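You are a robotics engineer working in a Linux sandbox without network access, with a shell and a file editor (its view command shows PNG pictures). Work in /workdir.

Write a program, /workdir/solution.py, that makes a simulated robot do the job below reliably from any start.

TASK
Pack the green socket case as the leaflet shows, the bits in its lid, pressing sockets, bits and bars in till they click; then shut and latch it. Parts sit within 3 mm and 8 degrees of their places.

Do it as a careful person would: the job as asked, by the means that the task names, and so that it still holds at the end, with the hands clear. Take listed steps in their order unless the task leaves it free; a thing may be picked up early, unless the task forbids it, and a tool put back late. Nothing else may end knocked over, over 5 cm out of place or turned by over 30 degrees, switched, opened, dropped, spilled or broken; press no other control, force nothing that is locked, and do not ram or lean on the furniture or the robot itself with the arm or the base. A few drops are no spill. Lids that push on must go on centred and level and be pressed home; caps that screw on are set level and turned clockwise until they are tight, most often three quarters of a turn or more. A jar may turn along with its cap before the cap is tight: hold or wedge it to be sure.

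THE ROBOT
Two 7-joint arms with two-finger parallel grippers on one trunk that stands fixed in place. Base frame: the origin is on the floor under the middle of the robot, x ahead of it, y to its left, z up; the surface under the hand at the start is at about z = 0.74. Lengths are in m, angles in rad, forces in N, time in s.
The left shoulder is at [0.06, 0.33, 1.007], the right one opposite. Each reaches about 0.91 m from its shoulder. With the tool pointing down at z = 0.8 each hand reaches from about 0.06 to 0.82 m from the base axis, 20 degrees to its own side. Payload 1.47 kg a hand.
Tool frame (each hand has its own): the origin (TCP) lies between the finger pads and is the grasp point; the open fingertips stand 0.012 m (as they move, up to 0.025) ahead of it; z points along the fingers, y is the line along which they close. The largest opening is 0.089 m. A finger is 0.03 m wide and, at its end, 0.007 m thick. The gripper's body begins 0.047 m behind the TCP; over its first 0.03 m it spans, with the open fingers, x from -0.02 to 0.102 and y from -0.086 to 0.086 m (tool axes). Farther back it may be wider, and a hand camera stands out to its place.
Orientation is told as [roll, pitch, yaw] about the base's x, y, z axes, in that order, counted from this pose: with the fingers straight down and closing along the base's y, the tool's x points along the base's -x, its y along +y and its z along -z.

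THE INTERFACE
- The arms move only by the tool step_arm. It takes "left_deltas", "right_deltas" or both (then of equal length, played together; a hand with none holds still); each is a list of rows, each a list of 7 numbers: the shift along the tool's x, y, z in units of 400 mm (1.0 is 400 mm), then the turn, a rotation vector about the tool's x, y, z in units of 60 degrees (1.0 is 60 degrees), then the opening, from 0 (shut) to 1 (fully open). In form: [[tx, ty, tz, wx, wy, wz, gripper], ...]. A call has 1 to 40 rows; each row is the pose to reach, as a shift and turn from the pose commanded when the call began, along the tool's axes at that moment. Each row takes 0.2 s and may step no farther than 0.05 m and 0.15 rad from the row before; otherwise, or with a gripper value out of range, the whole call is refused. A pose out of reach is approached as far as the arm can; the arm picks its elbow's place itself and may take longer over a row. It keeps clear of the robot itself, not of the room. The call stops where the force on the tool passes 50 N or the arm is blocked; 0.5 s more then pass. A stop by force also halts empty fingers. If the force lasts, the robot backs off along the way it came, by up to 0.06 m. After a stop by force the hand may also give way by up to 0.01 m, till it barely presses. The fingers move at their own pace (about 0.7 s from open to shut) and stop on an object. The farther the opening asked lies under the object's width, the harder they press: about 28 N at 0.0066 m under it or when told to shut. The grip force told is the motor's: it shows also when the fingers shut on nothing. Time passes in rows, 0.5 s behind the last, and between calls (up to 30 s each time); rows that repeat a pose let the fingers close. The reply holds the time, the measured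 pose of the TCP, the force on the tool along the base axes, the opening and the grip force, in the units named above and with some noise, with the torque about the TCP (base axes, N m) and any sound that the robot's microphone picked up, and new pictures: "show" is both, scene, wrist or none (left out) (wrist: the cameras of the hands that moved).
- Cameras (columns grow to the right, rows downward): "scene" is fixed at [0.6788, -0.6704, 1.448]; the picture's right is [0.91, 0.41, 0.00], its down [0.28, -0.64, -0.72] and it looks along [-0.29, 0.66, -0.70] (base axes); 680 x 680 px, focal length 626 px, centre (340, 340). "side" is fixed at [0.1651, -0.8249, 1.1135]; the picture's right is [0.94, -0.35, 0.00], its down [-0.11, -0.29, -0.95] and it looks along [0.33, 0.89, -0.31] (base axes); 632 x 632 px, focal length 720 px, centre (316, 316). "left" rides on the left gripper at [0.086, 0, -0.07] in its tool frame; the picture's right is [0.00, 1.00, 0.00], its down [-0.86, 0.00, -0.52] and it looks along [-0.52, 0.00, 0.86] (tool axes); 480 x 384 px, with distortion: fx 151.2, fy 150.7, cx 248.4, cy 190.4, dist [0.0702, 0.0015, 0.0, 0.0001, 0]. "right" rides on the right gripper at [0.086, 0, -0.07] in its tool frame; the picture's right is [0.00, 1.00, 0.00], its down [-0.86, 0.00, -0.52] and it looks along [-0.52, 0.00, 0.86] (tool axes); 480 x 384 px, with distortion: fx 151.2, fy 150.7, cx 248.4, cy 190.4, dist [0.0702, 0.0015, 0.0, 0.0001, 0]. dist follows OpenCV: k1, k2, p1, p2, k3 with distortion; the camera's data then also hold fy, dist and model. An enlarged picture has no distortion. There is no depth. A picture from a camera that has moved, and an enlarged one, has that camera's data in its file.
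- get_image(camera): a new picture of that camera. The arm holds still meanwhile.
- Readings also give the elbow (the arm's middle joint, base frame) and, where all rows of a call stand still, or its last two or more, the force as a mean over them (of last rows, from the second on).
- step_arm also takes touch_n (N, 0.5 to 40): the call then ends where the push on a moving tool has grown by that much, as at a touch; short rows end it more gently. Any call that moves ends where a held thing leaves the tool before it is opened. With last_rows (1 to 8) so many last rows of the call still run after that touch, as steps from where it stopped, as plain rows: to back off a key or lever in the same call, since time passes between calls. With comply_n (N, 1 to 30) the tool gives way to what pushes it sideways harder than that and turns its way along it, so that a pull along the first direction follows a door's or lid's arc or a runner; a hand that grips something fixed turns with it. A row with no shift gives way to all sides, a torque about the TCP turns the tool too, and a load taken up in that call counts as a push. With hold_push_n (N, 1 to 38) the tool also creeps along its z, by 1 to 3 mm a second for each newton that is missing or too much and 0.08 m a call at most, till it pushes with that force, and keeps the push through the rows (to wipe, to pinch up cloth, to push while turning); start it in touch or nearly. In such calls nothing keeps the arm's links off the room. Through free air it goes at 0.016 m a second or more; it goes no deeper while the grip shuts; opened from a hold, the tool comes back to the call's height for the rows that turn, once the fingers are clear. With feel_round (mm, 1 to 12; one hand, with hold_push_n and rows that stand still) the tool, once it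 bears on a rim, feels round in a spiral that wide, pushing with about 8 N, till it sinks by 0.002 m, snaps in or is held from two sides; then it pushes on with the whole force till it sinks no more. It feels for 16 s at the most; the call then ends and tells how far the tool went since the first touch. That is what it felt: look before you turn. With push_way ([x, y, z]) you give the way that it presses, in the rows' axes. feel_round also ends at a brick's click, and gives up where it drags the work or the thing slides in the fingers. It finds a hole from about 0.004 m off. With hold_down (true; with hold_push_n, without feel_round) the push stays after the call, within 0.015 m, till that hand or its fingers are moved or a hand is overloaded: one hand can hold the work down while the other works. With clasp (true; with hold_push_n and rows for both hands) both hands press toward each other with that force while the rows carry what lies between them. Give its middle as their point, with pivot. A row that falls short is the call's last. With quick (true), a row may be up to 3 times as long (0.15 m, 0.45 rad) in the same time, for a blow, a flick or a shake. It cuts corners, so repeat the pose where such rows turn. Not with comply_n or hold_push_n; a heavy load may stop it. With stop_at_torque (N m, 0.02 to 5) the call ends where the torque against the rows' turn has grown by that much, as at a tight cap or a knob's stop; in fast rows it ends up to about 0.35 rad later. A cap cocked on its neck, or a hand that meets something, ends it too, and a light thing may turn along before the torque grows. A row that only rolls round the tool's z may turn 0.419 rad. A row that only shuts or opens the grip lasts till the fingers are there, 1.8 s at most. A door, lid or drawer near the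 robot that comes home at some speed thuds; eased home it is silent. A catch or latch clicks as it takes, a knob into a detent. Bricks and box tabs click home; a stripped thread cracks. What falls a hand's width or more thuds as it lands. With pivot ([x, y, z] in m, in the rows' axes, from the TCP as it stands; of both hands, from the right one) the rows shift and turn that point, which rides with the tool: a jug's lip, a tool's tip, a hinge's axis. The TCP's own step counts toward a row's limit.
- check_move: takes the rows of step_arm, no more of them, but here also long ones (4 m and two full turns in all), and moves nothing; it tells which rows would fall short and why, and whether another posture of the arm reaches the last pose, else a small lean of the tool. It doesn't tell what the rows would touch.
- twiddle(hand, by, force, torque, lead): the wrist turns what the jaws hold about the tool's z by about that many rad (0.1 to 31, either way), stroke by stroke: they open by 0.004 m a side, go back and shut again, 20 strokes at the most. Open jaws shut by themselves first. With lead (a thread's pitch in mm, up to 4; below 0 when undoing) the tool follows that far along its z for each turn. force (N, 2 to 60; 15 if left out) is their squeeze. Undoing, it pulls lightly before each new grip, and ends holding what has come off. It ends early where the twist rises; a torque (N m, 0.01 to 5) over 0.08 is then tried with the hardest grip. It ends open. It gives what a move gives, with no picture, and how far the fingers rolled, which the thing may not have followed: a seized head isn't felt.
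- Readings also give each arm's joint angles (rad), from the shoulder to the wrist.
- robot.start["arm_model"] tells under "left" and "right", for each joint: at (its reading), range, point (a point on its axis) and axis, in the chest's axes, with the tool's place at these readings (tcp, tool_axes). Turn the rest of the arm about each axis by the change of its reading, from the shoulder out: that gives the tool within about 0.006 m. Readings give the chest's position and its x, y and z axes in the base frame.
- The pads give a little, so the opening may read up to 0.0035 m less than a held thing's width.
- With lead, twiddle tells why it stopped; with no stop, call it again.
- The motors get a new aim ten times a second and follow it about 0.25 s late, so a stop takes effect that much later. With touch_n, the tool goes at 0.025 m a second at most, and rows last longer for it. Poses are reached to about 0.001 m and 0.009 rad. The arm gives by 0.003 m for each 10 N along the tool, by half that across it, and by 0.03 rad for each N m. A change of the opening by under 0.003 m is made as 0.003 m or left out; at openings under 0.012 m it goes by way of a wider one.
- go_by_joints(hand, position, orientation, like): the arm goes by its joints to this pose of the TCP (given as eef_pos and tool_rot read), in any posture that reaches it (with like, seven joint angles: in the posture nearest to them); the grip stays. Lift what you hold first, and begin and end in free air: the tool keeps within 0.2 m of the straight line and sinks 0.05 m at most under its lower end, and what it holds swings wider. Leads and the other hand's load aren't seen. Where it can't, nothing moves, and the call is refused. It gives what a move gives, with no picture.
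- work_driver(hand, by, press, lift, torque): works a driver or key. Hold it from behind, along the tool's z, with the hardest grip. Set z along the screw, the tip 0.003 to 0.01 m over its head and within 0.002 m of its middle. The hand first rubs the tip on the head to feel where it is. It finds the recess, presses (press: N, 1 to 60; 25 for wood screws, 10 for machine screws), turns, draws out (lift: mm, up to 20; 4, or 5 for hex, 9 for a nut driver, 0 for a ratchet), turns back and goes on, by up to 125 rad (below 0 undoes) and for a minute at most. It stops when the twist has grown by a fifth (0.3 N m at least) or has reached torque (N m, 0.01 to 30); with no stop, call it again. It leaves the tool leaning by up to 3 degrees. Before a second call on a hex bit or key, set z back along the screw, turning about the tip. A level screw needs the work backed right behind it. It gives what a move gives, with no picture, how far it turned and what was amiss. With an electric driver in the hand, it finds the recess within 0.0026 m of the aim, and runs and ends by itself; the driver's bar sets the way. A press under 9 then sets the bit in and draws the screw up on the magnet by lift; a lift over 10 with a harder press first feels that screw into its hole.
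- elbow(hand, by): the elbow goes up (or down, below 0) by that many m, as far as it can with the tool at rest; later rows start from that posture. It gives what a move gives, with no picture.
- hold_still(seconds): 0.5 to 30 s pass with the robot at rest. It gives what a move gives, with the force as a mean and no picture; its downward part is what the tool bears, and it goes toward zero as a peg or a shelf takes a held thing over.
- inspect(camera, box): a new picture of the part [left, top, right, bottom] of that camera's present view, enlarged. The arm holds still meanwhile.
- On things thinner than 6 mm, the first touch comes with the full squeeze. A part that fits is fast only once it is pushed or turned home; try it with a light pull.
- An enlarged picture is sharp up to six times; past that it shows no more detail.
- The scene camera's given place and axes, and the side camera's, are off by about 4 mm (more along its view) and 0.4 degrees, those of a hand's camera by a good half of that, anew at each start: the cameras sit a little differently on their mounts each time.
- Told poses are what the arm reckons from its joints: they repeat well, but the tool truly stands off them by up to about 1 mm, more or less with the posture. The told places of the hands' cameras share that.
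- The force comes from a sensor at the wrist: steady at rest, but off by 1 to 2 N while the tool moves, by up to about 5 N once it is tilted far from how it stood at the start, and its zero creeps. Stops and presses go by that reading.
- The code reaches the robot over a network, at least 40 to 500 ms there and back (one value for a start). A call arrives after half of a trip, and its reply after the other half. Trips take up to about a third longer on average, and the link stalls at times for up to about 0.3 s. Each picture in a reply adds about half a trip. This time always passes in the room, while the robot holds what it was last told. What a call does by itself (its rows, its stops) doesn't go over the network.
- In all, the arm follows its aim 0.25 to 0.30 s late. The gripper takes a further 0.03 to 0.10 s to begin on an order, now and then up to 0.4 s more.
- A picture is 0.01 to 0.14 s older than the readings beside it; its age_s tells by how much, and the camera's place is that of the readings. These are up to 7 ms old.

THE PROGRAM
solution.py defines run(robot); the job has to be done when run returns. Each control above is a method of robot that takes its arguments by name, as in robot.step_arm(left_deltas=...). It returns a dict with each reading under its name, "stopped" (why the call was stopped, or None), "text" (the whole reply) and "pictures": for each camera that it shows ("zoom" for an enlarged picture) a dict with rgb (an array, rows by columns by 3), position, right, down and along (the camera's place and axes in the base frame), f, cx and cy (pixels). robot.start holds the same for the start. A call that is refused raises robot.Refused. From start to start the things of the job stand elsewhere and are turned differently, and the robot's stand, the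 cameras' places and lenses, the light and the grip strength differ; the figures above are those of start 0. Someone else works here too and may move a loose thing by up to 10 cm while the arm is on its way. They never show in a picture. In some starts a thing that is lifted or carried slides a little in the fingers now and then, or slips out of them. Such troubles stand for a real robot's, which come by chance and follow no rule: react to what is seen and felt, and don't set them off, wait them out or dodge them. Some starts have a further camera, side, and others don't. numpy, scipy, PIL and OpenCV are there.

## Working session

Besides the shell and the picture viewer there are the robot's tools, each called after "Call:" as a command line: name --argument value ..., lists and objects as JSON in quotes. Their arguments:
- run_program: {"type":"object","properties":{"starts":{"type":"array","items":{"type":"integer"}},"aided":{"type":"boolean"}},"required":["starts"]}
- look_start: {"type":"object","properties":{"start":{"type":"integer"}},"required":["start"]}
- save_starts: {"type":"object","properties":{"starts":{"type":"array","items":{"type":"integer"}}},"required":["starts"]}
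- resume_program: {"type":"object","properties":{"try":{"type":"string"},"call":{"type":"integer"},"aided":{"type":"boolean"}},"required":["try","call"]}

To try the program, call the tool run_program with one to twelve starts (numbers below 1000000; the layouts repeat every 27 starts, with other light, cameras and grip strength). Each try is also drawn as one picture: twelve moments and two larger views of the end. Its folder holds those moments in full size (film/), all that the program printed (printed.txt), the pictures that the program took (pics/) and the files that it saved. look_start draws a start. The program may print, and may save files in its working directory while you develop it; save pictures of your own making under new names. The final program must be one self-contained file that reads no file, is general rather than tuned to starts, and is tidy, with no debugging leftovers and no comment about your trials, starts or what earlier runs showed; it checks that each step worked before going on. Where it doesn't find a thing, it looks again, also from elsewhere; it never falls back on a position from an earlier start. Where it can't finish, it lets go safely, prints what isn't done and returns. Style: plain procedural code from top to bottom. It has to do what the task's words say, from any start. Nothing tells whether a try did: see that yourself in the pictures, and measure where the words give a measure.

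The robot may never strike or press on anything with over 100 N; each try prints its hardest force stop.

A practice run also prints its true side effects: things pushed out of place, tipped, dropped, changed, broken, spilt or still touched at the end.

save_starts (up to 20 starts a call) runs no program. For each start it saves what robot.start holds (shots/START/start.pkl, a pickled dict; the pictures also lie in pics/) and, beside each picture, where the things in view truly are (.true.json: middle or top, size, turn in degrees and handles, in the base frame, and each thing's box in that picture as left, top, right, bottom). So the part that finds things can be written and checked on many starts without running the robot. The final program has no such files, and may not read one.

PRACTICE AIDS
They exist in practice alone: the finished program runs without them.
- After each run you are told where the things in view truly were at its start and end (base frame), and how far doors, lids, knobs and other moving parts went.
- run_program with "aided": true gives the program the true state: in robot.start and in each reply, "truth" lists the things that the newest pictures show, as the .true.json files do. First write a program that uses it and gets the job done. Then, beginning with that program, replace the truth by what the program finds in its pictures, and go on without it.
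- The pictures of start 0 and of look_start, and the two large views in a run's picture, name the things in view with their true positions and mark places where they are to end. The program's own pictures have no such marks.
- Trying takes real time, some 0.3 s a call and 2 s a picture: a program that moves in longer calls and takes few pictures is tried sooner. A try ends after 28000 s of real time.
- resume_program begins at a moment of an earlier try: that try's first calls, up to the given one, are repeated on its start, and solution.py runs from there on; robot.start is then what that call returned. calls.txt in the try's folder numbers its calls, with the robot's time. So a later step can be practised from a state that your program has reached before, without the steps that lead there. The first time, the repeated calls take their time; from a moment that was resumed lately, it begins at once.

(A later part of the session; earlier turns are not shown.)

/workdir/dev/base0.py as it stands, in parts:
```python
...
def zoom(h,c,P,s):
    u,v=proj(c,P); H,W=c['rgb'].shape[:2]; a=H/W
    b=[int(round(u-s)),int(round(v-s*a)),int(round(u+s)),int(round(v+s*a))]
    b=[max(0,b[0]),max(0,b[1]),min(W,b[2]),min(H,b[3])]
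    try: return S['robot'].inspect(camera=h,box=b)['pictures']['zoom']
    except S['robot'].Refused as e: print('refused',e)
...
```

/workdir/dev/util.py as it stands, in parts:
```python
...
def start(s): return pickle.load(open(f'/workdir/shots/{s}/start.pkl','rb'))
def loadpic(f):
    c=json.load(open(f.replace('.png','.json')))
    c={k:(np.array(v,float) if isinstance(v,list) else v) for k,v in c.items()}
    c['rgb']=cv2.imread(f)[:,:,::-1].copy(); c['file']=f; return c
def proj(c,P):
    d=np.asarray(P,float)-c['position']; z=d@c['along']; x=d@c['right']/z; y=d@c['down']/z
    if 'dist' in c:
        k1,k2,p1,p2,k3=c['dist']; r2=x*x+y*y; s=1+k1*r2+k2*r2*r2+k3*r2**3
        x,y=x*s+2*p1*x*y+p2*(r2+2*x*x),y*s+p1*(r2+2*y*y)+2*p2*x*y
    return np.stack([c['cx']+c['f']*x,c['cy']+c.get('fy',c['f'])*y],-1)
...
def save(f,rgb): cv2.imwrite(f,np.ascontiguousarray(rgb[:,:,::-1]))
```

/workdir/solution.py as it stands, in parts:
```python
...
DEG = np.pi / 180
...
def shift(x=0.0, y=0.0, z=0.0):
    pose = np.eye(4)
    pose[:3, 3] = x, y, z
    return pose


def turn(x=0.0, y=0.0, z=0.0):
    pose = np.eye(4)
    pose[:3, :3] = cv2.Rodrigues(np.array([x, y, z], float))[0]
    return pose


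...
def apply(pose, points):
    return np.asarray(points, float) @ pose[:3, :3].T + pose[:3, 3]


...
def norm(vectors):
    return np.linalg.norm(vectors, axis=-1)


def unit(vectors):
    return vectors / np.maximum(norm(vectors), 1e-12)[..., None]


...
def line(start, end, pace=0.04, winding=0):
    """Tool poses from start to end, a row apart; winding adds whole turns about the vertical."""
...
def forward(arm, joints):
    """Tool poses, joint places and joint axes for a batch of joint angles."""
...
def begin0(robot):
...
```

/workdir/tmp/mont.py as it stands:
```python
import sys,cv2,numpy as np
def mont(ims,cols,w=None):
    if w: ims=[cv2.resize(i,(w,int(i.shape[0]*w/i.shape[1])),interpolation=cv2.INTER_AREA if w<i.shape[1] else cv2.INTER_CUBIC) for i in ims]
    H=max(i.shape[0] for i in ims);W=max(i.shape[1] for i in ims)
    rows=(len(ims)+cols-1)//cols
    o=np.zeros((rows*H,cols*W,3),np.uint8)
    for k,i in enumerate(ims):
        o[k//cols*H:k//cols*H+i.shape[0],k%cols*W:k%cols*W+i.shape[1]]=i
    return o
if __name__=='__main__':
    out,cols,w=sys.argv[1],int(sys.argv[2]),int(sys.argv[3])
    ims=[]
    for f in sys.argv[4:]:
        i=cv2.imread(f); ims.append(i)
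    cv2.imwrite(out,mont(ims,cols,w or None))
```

View /workdir/runs/006_start0/film.png

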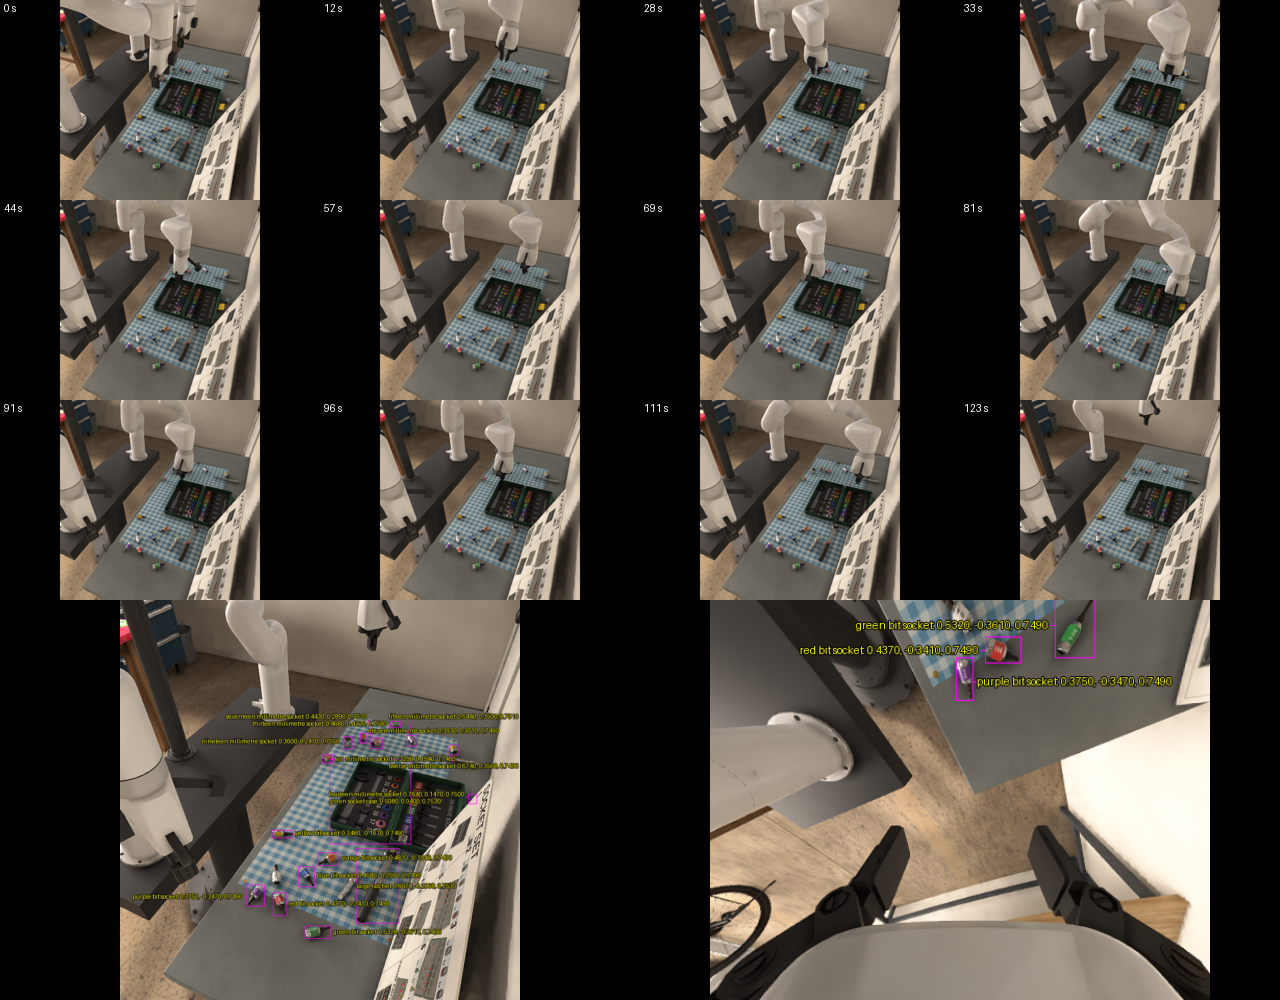

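```bash
cd /workdir
cat >> dev/util.py <<'E'
def fat(v):
    if isinstance(v,dict): return {k:(cv2.imdecode(np.frombuffer(x,np.uint8),1) if k=='rgb' else fat(x)) for k,x in v.items()}
    if isinstance(v,(list,tuple)): return type(v)(fat(x) for x in v)
    return v
def load(f):
    d=fat(pickle.load(open(f,'rb'))); d['file']=f; return d
def loads(pat): return [load(f) for f in sorted(glob.glob(pat))]
def plane(c,T,x0,x1,y0,y1,res,z,grid=0,gamma=1):
    """top view in frame T (mm), x up, y left"""
    xs=np.arange(x1,x0,-res); ys=np.arange(y1,y0,-res)
    X,Y=np.meshgrid(xs,ys,indexing='ij'); P=np.stack([X,Y,0*X+z],-1)/1000@T[:3,:3].T+T[:3,3]
    uv=proj(c,P).astype(np.float32)-.5
    o=cv2.remap(c['rgb'],uv[...,0],uv[...,1],cv2.INTER_CUBIC)
    if gamma!=1: o=(255*(o/255.)**gamma).astype(np.uint8)
    if grid:
        g=o.copy()
        for a in range(int(np.ceil(y0/grid))*grid,int(y1)+1,grid):
            u=int(round((y1-a)/res)); cv2.line(g,(u,0),(u,9999),(0,255,255),1)
            for im in(o,g): cv2.putText(im,str(a),(u-8,12),0,0.4,(255,255,0),1)
        for a in range(int(np.ceil(x0/grid))*grid,int(x1)+1,grid):
            v=int(round((x1-a)/res)); cv2.line(g,(0,v),(9999,v),(0,255,255),1)
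            for im in(o,g): cv2.putText(im,str(a),(0,v),0,0.4,(255,255,0),1)
        o=cv2.addWeighted(o,.8,g,.2,0)
    return o
def fixcam(c,x):
    from scipy.spatial.transform import Rotation as Rot
    c=dict(c); A=np.stack([c['right'],c['down'],c['along']],1); c['position']=c['position']+A@x[:3]; A=A@Rot.from_rotvec(x[3:6]).as_matrix()
    c['right'],c['down'],c['along']=A.T; return c
def ray(c,uv):
    uv=np.asarray(uv,float); return c['along']+((uv[...,0:1]-c['cx'])/c['f'])*c['right']+((uv[...,1:2]-c['cy'])/c['f'])*c['down']
E
cat > tmp/he.py <<'E'
import sys; sys.path.insert(0,'dev'); sys.path.insert(0,'.')
from util import *
from solution import shift,turn,DEG,apply
from scipy.optimize import least_squares
D=loads('runs/006_start0/*_case.pkl')+loads('runs/006_start0/*_wide.pkl')
C=shift(0.447,0.04,0.74)@turn(z=2*DEG)
anch=[(33,y) for y in np.arange(-105,106,30)]+[(111,y) for y in np.arange(-102,103,34)]+[(208,y) for y in(-60,-20,20,60)]
W=loads('runs/006_start0/*_wide.pkl'); obs=[]; res=0.2
for k,(x,y) in enumerate(anch):
    ref=W[0 if x<80 else 1]['picture']; t=plane(ref,C,x-8,x+8,y-12,y+12,res,5).astype(np.float32).mean(2)
    for i,d in enumerate(D):
        o=plane(d['picture'],C,x-15,x+15,y-19,y+19,res,5).astype(np.float32).mean(2)
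        m=cv2.matchTemplate(o,t,cv2.TM_CCOEFF_NORMED); v,u=np.unravel_index(m.argmax(),m.shape)
        if m.max()<0.9 or not(0<v<m.shape[0]-1 and 0<u<m.shape[1]-1): continue
        f=lambda a,b,c:(a-c)/(2*(a-2*b+c))
        X=x+7-(v+f(*m[v-1:v+2,u]))*res; Y=y+7-(u+f(*m[v,u-1:u+2]))*res
        obs.append((i,k,proj(d['picture'],apply(C,np.array([X,Y,5])/1000))))
print(len(obs))
def resid(p):
    out=[]; cams=[fixcam(d['picture'],p[:6]/1000) for d in D]
    for i,k,uv in obs:
        c=cams[i]; r=ray(c,uv); P=c['position']+r*(0.745-c['position'][2])/r[2]
        out.append(apply(np.linalg.inv(C),P)[:2]*1000-anch[k]-p[6+2*k:8+2*k])
    return np.ravel(out)
s=least_squares(resid,np.zeros(6+2*len(anch)),loss='soft_l1',f_scale=.3); print(s.x[:6],np.std(s.fun)); np.save('tmp/he_left0.npy',s.x[:6]/1000)
r=s.fun.reshape(-1,2); keys=[tuple(np.round(D[i]['pose'][:3,3],3))+(round(D[i]['pose'][1,0]),) for i,_,_ in obs]
for key in dict.fromkeys(keys):
    m=[k==key for k in keys]; print([float(x) for x in key],sum(m),r[m].mean(0).round(2),r[m].std(0).round(2))
E
python3 tmp/he.py
```

```text
346
[ 1.09057016 -0.07769345  1.55221416 -0.8992953   3.3859839  -2.27085246] 0.18539455499291302
[0.445, 0.164, 0.931, -1.0] 35 [ 0.01 -0.1 ] [0.09 0.06]
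[0.38, 0.1, 0.93, 0.0] 26 [ 0.25 -0.12] [0.1  0.05]
[0.445, 0.099, 0.841, 0.0] 24 [-0.04  0.18] [0.08 0.04]
[0.605, 0.17, 0.93, -1.0] 38 [0.15 0.04] [0.11 0.11]
[0.605, 0.04, 0.931, 1.0] 27 [-0.01  0.01] [0.06 0.03]
[0.605, 0.105, 0.84, 1.0] 14 [-0.47  0.02] [0.16 0.14]
[0.445, 0.035, 0.93, 1.0] 29 [0.32 0.03] [0.16 0.06]
[0.445, 0.1, 0.84, -1.0] 45 [-0.29  0.07] [0.2  0.07]
[0.605, 0.105, 0.841, -1.0] 52 [ 0.08 -0.03] [0.07 0.11]
[0.444, 0.1, 0.84, 1.0] 12 [-0.21 -0.13] [0.18 0.19]
[0.539, 0.105, 0.93, 0.0] 26 [-0.11 -0.04] [0.09 0.03]
[0.605, 0.106, 0.841, 0.0] 18 [-0.18  0.01] [0.09 0.08]
```

```bash
cd /workdir; cat > tmp/m1.py <<'E'
import sys; sys.path.insert(0,'dev'); sys.path.insert(0,'.')
from util import *
from solution import shift,turn,DEG,apply
he=np.load('tmp/he_left0.npy')
D=loads('runs/006_start0/*_case.pkl')
for d in D: d['picture']=fixcam(d['picture'],he)
C=shift(0.447,0.04,0.74)@turn(z=2*DEG)
def med(x0,x1,y0,y1,res,z,sel,C=C):
    st=np.array([plane(d['picture'],C,x0,x1,y0,y1,res,z) for d in sel]).astype(np.float32)
    for s in st: s[cv2.erode((s.sum(2)>0).astype(np.uint8),np.ones((9,9),np.uint8))==0]=np.nan
    return np.nan_to_num(np.nanmedian(st,0)).astype(np.uint8)
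if __name__=='__main__':
    import warnings; warnings.simplefilter('ignore')
    res=0.25
    o=med(-90,280,-145,145,res,5,D[:36]); save('tmp/floor.png',o)
    save('tmp/a.jpg',(255*(o/255.)**0.6).astype(np.uint8))
    v=o.max(2); from scipy import ndimage as ni
    for name,th,(a,b) in(('discs',55,(40,70)),('labels',55,(98,125)),('sil',58,(-66,20)),('tips',52,(160,195)),('title',70,(198,220)),('num',90,(24,39))):
        X=280-np.arange(o.shape[0])*res; m=(v>th)&((X>a)&(X<b))[:,None]; m[:,:int(22/res)]=0; m[:,-int(22/res):]=0
        L,n=ni.label(ni.binary_fill_holes(m))
        for k,s in enumerate(ni.find_objects(L)):
            A=(L==k+1).sum()*res*res
            if A>40:
                cy,cx=ni.center_of_mass(L==k+1); print(name,'c %.2f %.2f'%(280-cy*res,145-cx*res),'x %.1f %.1f y %.1f %.1f'%(280-(s[0].stop-.5)*res,280-(s[0].start-.5)*res,145-(s[1].stop-.5)*res,145-(s[1].start-.5)*res),'r %.2f'%np.sqrt(A/np.pi),np.median(o[L==k+1],0))
E
python3 tmp/m1.py
```

```text
Shell command timed out.
Tool interaction exceeded 880.0 seconds.
```

View /workdir/tmp/a.jpg

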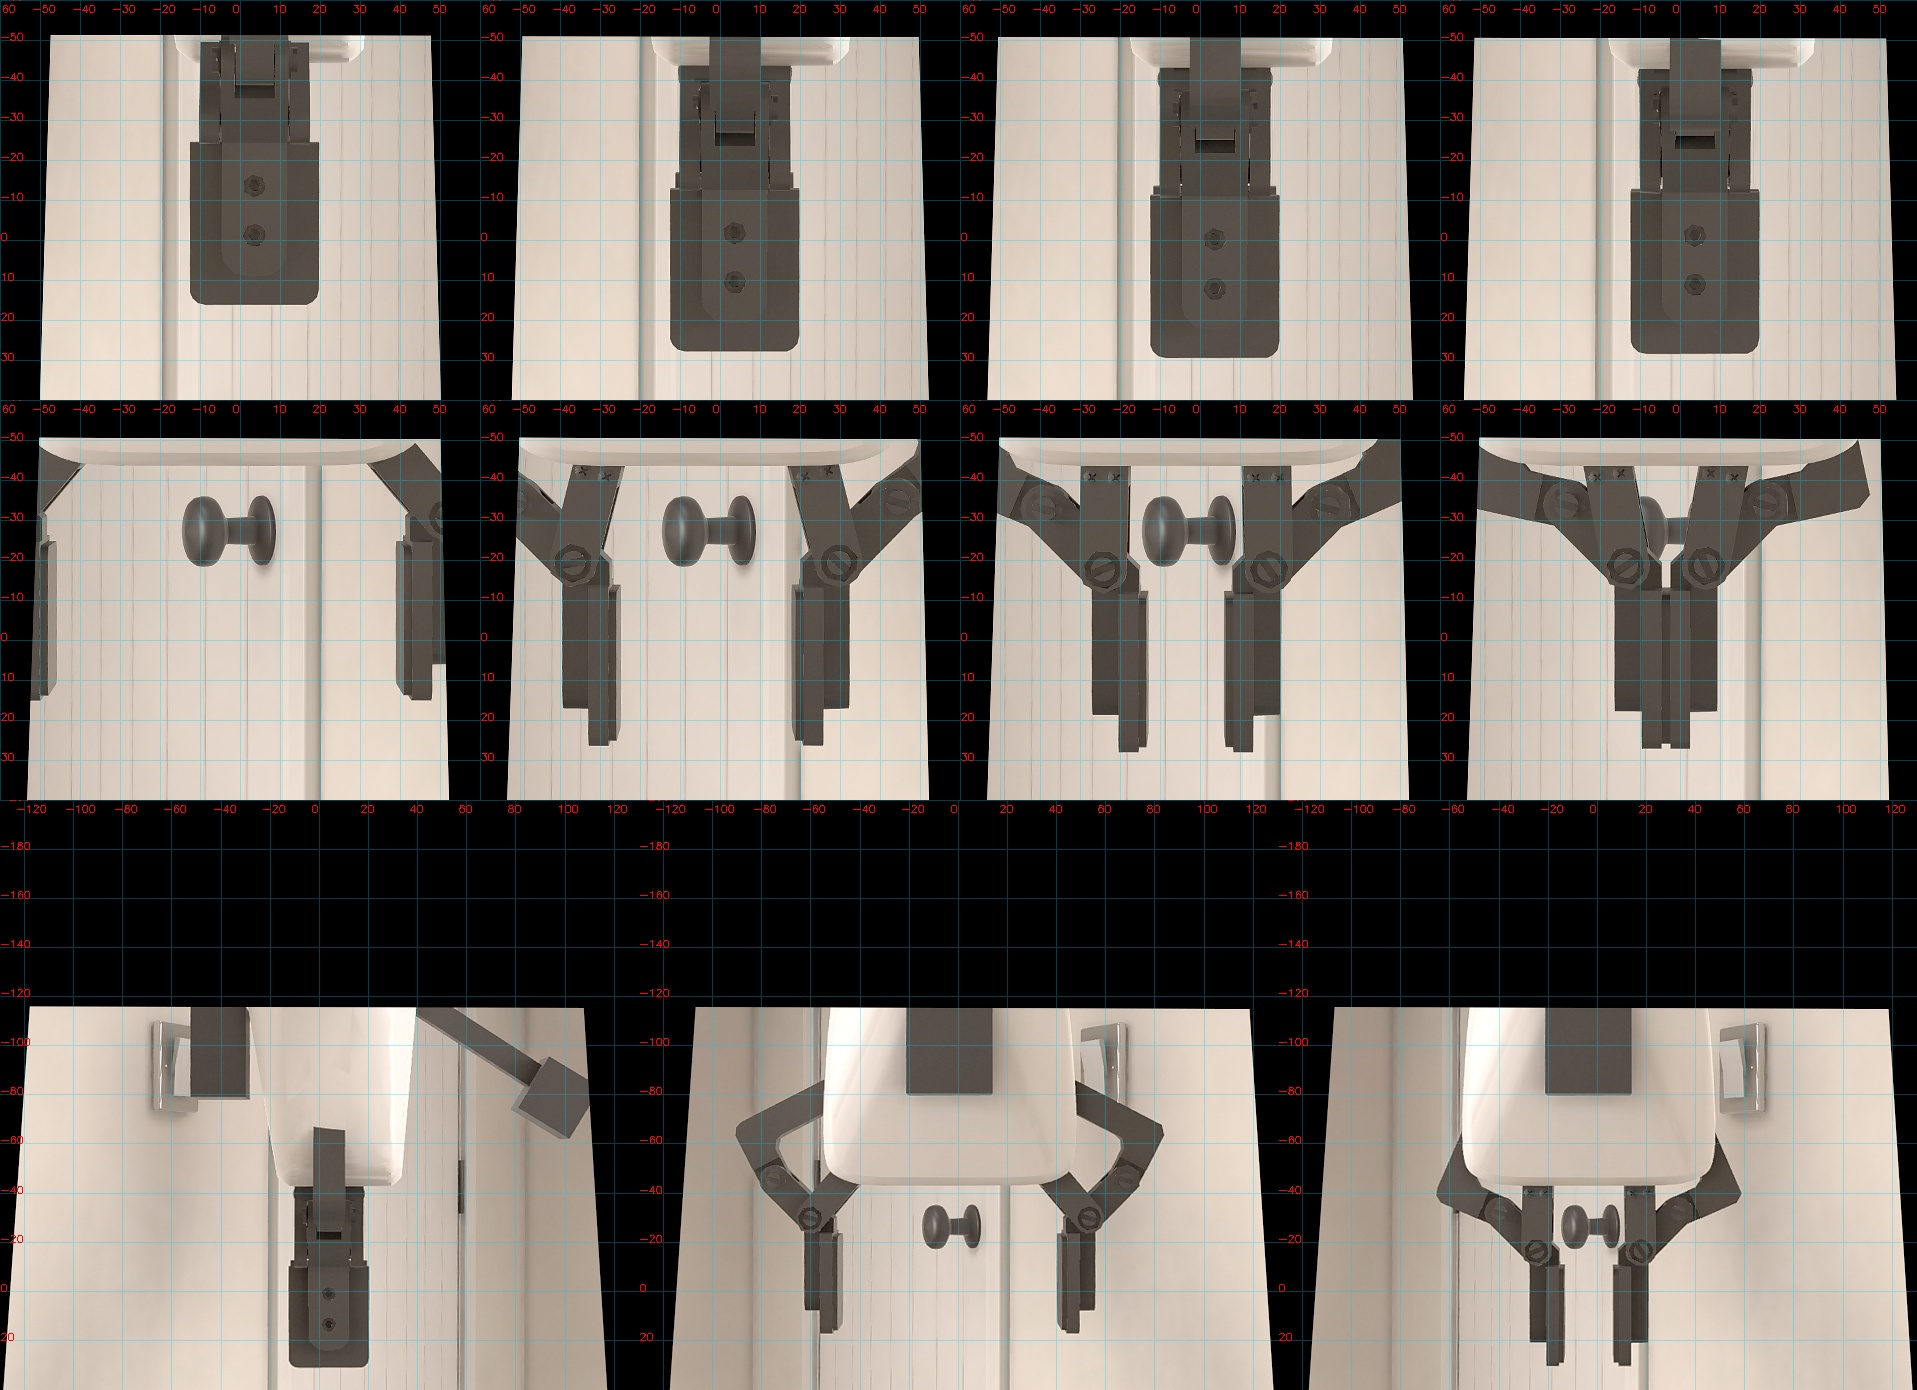

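```bash

```

```text
(no output)
```

```bash
cd /workdir; pkill -f m1.py
sed -i '1a import resource; resource.setrlimit(resource.RLIMIT_DATA,(1500<<20,1500<<20))' dev/util.py
python3 - <<'E'
s=open('tmp/m1.py').read()
a=s.index("    st=np.array"); b=s.index("if __name__")
s=s[:a]+'''    acc=0;wt=1e-6
    for d in sel:
        o=plane(d['picture'],C,x0,x1,y0,y1,res,z)
        m=cv2.erode((o.max(2)>0).astype(np.uint8),np.ones((9,9),np.uint8)).astype(np.float32)[...,None]
        acc=acc+o*m; wt=wt+m
    return (acc/wt).astype(np.uint8)
'''+s[b:]
s=s.replace("o=med(-90,280,-145,145,res,5,D[:36]);","o=np.vstack([med(80,280,-145,145,res,5,D[18:24]),med(-90,80,-145,145,res,5,D[12:18])]);")
s=s.replace("A=(L==k+1).sum()","A=(L[s]==k+1).sum()")
open('tmp/m1.py','w').write(s)
E
time timeout 120 python3 tmp/m1.py
```

```text
discs c 68.74 91.21 x 67.4 69.9 y 81.1 102.4 r 3.70 [45. 62. 48.]
discs c 68.70 60.23 x 67.1 69.9 y 46.6 73.4 r 4.16 [48. 70. 54.]
discs c 68.67 14.81 x 67.1 69.9 y -13.1 44.4 r 6.34 [49. 71. 54.]
discs c 68.75 -30.62 x 67.4 69.9 y -43.6 -13.9 r 4.22 [43. 66. 49.]
discs c 50.76 -107.71 x 40.1 63.6 y -122.6 -92.9 r 13.64 [118. 111.  97.]
discs c 50.39 -75.95 x 40.1 62.6 y -89.9 -62.1 r 12.93 [137.  79.  88.]
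discs c 49.96 -44.47 x 40.1 61.4 y -57.1 -31.6 r 12.04 [72. 44. 85.]
discs c 49.68 -13.08 x 40.1 60.6 y -25.1 -1.1 r 11.42 [38. 56. 97.]
discs c 49.45 17.87 x 40.1 60.1 y 6.6 29.1 r 10.94 [41. 88. 42.]
discs c 49.35 48.77 x 40.1 59.6 y 37.6 59.9 r 10.72 [151. 119.  25.]
discs c 49.24 79.30 x 40.1 59.4 y 68.4 90.1 r 10.46 [132.  65.  23.]
discs c 49.10 109.58 x 40.1 58.9 y 99.4 119.6 r 10.03 [87. 30. 25.]
labels c 111.49 104.55 x 101.1 121.9 y 89.4 119.9 r 13.98 [108.  34.  28.]
labels c 111.50 69.51 x 101.1 121.9 y 54.1 84.9 r 14.16 [142.  69.  25.]
labels c 111.47 34.51 x 101.1 121.9 y 19.1 49.9 r 14.14 [155. 121.  26.]
labels c 111.45 -35.51 x 100.9 121.9 y -50.9 -20.1 r 14.13 [ 50.  73. 125.]
labels c 111.43 -70.66 x 100.9 121.9 y -86.6 -55.1 r 14.16 [ 98.  57. 111.]
labels c 111.50 -105.59 x 100.9 121.9 y -121.1 -88.6 r 14.22 [183. 170. 150.]
labels c 111.39 -0.62 x 101.1 121.6 y -15.9 14.6 r 14.01 [ 49. 104.  48.]
sil c -1.20 52.45 x -9.9 7.4 y -4.4 106.4 r 20.20 [88. 83. 77.]
sil c -1.17 -47.40 x -9.9 7.4 y -50.1 -44.9 r 5.21 [77. 72. 67.]
sil c -1.19 -77.04 x -9.9 7.4 y -96.1 -61.4 r 11.73 [83. 78. 72.]
sil c -1.21 -21.53 x -6.9 4.4 y -28.9 -13.9 r 7.25 [82. 77. 71.]
sil c -1.06 -113.95 x -6.6 4.4 y -120.4 -107.4 r 6.67 [71. 67. 62.]
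sil c -45.25 -24.41 x -55.4 -35.1 y -87.6 59.4 r 27.19 [84. 80. 74.]
sil c -45.40 -103.41 x -55.4 -35.6 y -108.9 -98.1 r 7.79 [72. 68. 63.]
tips c 171.54 104.69 x 160.1 182.9 y 100.9 108.4 r 7.29 [82. 78. 72.]
tips c 171.49 69.62 x 160.1 182.9 y 65.9 73.4 r 7.37 [98. 93. 86.]
tips c 171.49 34.62 x 160.1 182.9 y 30.9 38.4 r 7.37 [100.  95.  87.]
tips c 171.52 -0.38 x 160.1 182.9 y -4.1 3.4 r 7.36 [100.  95.  87.]
tips c 171.44 -35.54 x 160.1 182.9 y -39.4 -31.6 r 7.38 [102.  96.  88.]
tips c 171.46 -70.56 x 160.1 182.9 y -74.4 -66.6 r 7.43 [107. 102.  93.]
tips c 171.45 -105.59 x 160.1 182.9 y -109.6 -101.6 r 7.41 [102.  98.  89.]
title c 207.50 78.35 x 202.4 212.9 y 75.1 82.6 r 3.75 [133. 127. 114.]
title c 207.57 66.58 x 202.4 212.9 y 62.9 70.4 r 4.53 [132. 126. 113.]
title c 207.69 53.43 x 202.4 212.9 y 48.4 57.6 r 5.18 [125. 120. 108.]
title c 208.25 42.92 x 202.4 212.9 y 37.6 47.1 r 4.81 [130. 124. 111.]
title c 208.06 28.43 x 202.6 212.9 y 23.6 33.1 r 3.69 [132. 127. 113.]
title c 207.68 19.26 x 202.6 212.9 y 14.4 22.6 r 4.09 [133. 128. 114.]
title c 207.59 4.96 x 202.4 212.9 y 0.6 9.6 r 4.13 [134. 129. 115.]
title c 207.68 -5.51 x 202.4 212.9 y -10.6 -0.4 r 5.31 [119. 113. 102.]
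title c 207.63 -16.10 x 202.4 212.9 y -21.6 -11.9 r 3.82 [126. 121. 108.]
title c 207.63 -26.34 x 202.6 212.9 y -32.1 -22.6 r 4.03 [126. 120. 107.]
title c 207.63 -36.60 x 202.6 212.9 y -41.6 -33.1 r 4.16 [126. 121. 107.]
title c 207.54 -60.03 x 202.4 212.9 y -64.4 -55.4 r 4.08 [128. 123. 110.]
title c 207.64 -69.04 x 202.6 212.9 y -74.1 -65.6 r 4.16 [128. 123. 110.]
num c 37.36 -75.97 x 35.1 38.9 y -85.1 -66.9 r 3.90 [170.  98. 110.]
num c 36.98 -107.72 x 34.1 38.9 y -118.4 -97.1 r 4.68 [150. 139. 122.]
num c 29.00 -48.88 x 24.1 33.1 y -53.1 -44.9 r 3.77 [198. 184. 162.]
num c 27.70 -17.90 x 24.1 32.9 y -22.4 -12.9 r 4.09 [196. 182. 160.]
num c 28.63 -112.32 x 24.1 32.9 y -116.1 -108.1 r 4.17 [159. 148. 130.]
num c 28.44 105.23 x 24.1 32.6 y 101.4 109.1 r 3.61 [156. 145. 129.]
real	0m2.065s
user	0m1.877s
sys	0m0.328s
```

View /workdir/tmp/a.jpg

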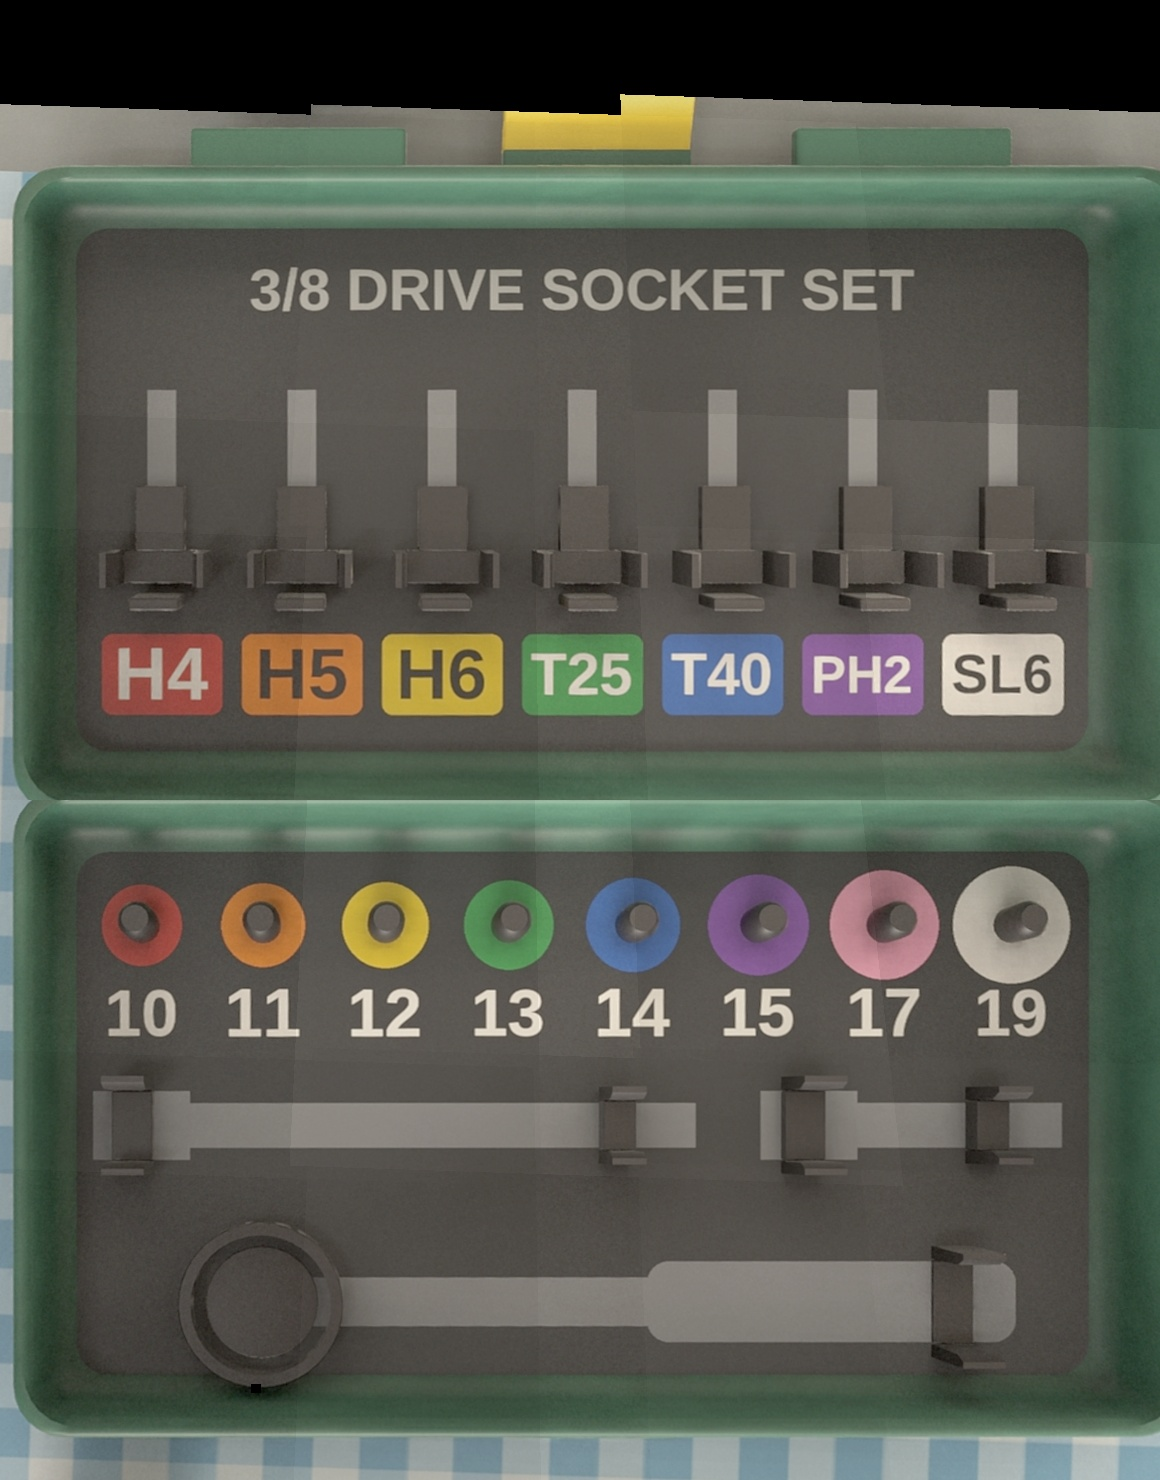

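```bash
cd /workdir
cat > tmp/m2.py <<'E'
import sys; sys.path.insert(0,'dev'); sys.path.insert(0,'.')
from util import *
from solution import shift,turn,DEG,apply,inverse,unit
he=np.load('tmp/he_left0.npy')
D=loads('runs/006_start0/*_case.pkl')+loads('runs/006_start0/*_latch.pkl')
P=[fixcam(d['picture'],he) for d in D]+[fixcam(loadpic(f),he) for f in sorted(glob.glob('runs/004_start0/pics/*zoom.png'))[21:]]
C=shift(0.447,0.04,0.74)@turn(z=2*DEG)@shift(.0018,-.00055)
def vert(p,axis,sgn,half=24):
    p=np.array(p,float); W=apply(C,p/1000); n=C[:3,axis]*sgn; best=None
    for c in P:
        uv=proj(c,W)
        if 50<uv[0]<430 and 50<uv[1]<334 and (W-c['position'])@c['along']>0:
            s=unit(c['position']-W)@n*c['f']/np.linalg.norm(c['position']-W)**.5
            if best is None or s>best[0]: best=(s,c)
    F=np.eye(4); F[:3,0]=[0,0,1]; F[:3,1]=np.eye(3)[1-axis]; F[:3,2]=np.eye(3)[axis]
    a=p[1-axis]
    return plane(best[1],C@F,0,2*half,a-half,a+half,half/240,p[axis],grid=5,gamma=.5)
ims=[vert([-3,-4.5,12],1,1),vert([-3,-50,12],1,1),vert([141,70,12],0,1),vert([47,49.3,10],0,-1),vert([245,23,20],1,1),vert([235,97,20],1,1),vert([-47,-87.5,12],1,1),vert([140,41,12],1,1),vert([-47,80,12],0,1),vert([78,120,20],1,1),vert([-78,15,12],0,-1),vert([133,35,12],0,-1)]
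save('tmp/a.jpg',mont(ims,4))
E
timeout 100 python3 tmp/m2.py
```

```text
(no output)
```

View /workdir/tmp/a.jpg

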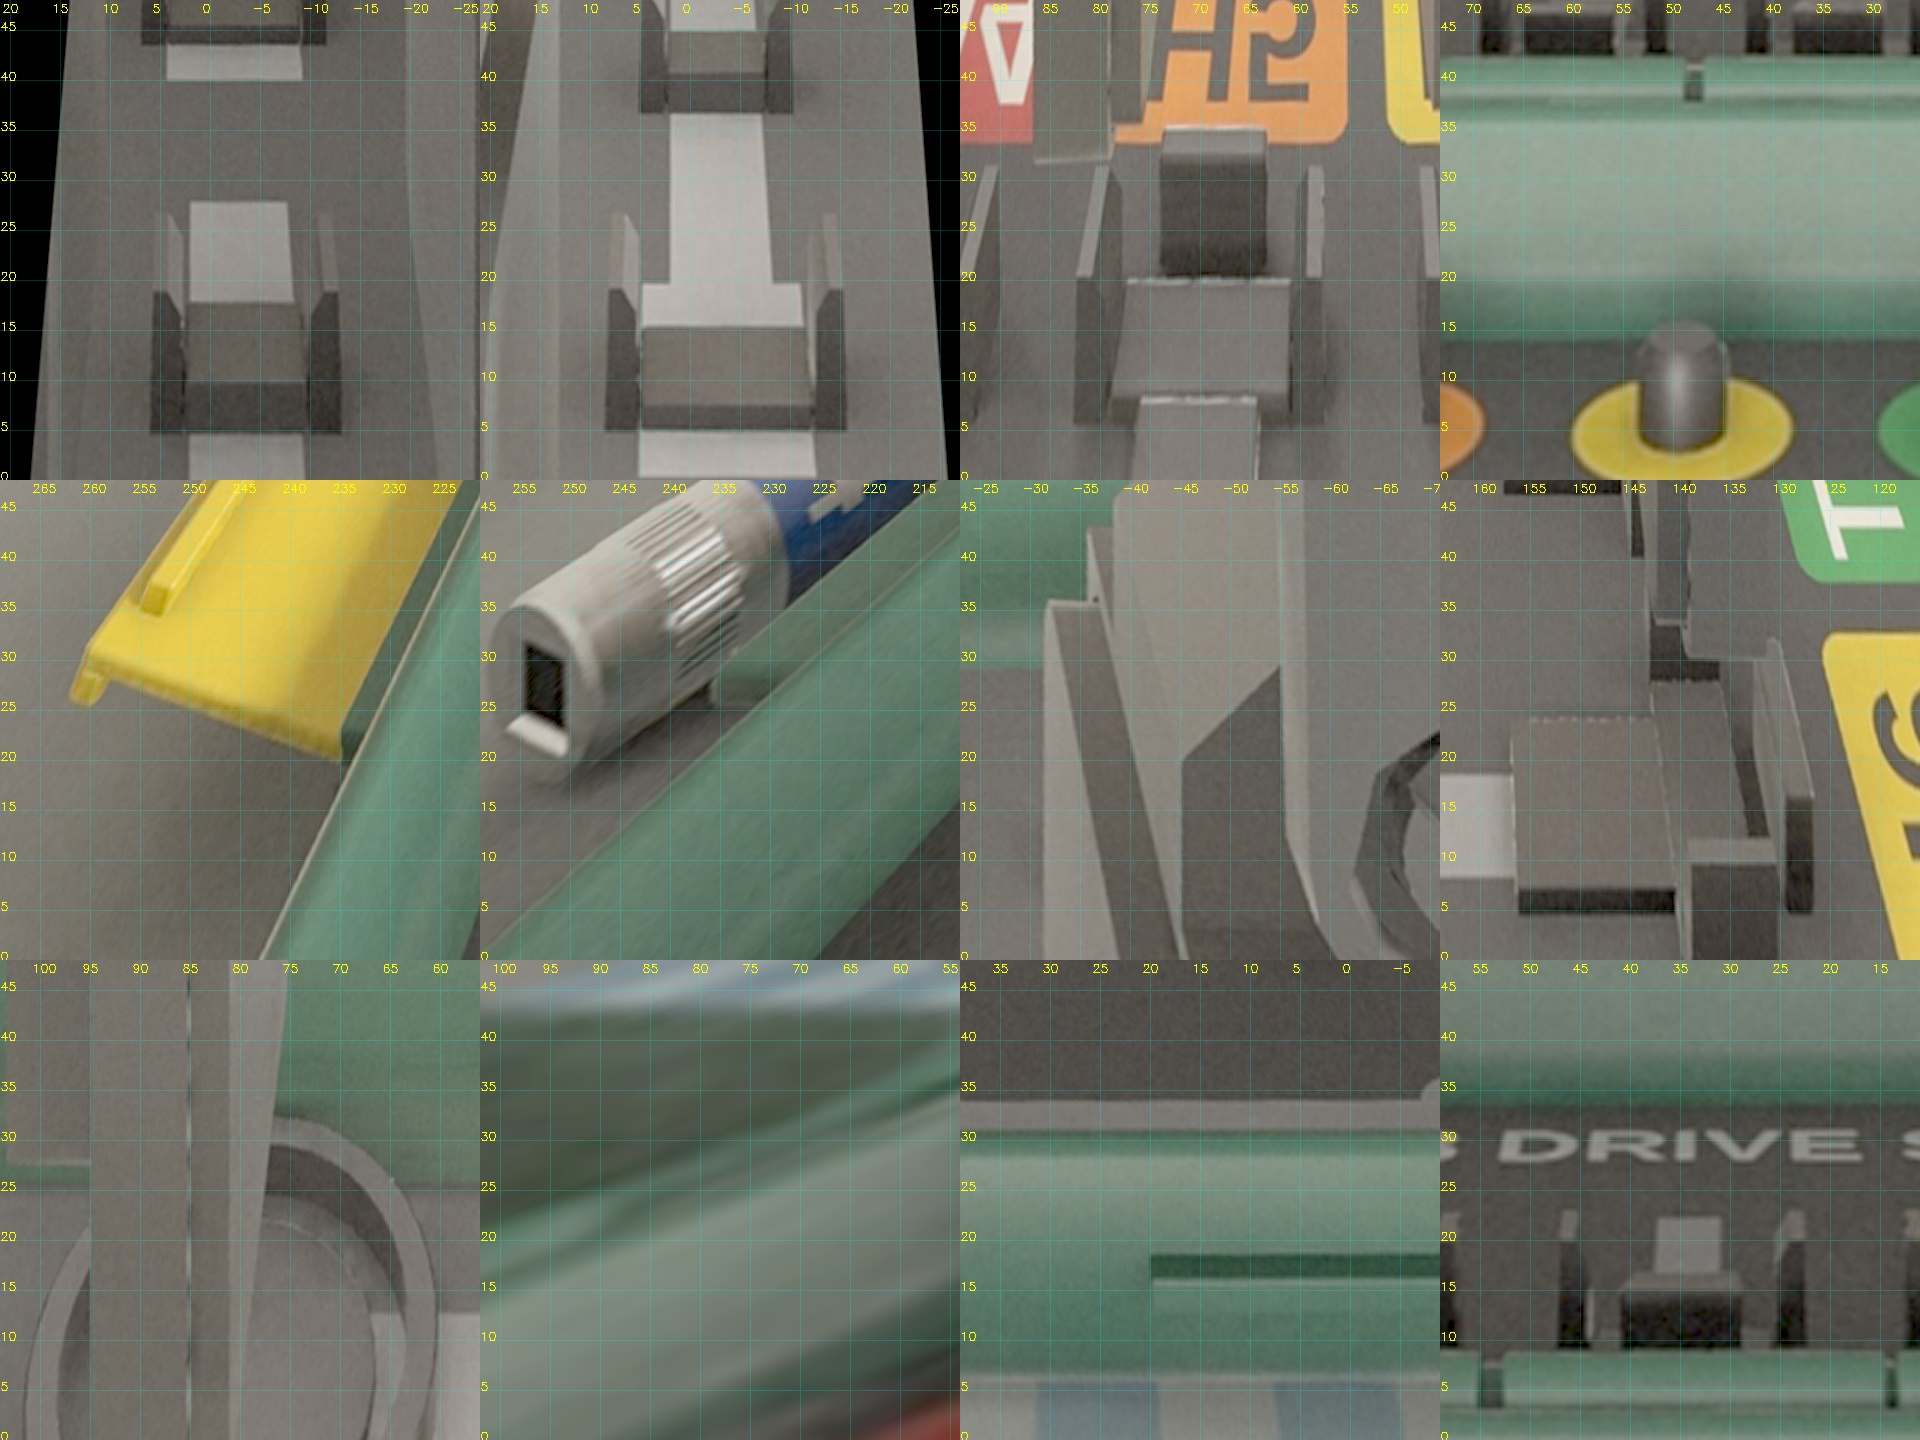

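```bash
cd /workdir
cat > tmp/k.py <<'E'
import sys; sys.path.insert(0,'dev'); sys.path.insert(0,'.')
from util import start
from solution import *
from scipy.optimize import least_squares
class R: pass
r=R(); r.start=start(0); r.Refused=Exception
arm=begin0(r)['left']
Q=np.array([[-0.15,0.45,0.34,2.13,-0.26,0.60,-1.17],[0.12,0.33,0.48,2.32,-0.29,0.55,-0.71],[0.14,0.85,0.37,1.43,-0.34,0.93,-0.94],[-0.10,0.16,0.48,2.45,-0.14,0.55,-1.04],[-0.06,0.69,0.37,1.65,-0.31,0.87,-1.10]])
F=np.array([[-3.8,1.2,8.6],[-3.7,2.9,9.7],[-3.4,1.9,6.6],[-3.9,1.8,10.1],[-3.6,1.3,7.0]])
T,pl,ax=forward(arm,Q); tip=T[:,:3,3]+.024*T[:,:3,2]
J=np.cross(ax,tip[:,None]-pl)
for name,k in (('effort',np.array([50,50,30,30,30,20,20.])),('menag',np.array([1500,1500,1000,1000,1000,800,800.])),('equal',np.ones(7))):
    C=np.einsum('nji,j,njk->nik',J,1/k,J); f=np.linalg.solve(C,np.tile([0,0,.0039],(5,1))[...,None])[...,0]; s=F[:,2].sum()/f[:,2].sum()
    print(name,k*s,(f*s-F).round(1).tolist(),np.diag(C[0]/s)*1e4)
E
timeout 60 python3 tmp/k.py
```

```text
effort [253.38927491 253.38927491 152.03356495 152.03356495 152.03356495
 101.35570996 101.35570996] [[-1.6, -0.1, -0.3], [-2.0, 1.0, 1.8], [-0.0, -0.2, -2.3], [-3.6, 0.8, 3.0], [-0.2, -0.2, -2.2]] [27.16374986 31.2584339  16.49840279]
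menag [236.77477251 236.77477251 157.84984834 157.84984834 157.84984834
 126.27987867 126.27987867] [[-1.8, -0.1, -0.4], [-2.2, 1.1, 1.7], [-0.3, -0.1, -2.2], [-3.8, 0.9, 3.0], [-0.5, -0.1, -2.2]] [25.49285275 30.9654294  16.72679695]
equal [204.80952225 204.80952225 204.80952225 204.80952225 204.80952225
 204.80952225 204.80952225] [[-2.4, -0.0, -0.5], [-2.7, 1.4, 1.6], [-1.1, 0.2, -2.0], [-4.5, 1.0, 2.9], [-1.2, 0.0, -2.0]] [20.16612951 27.65281168 16.39628043]
```

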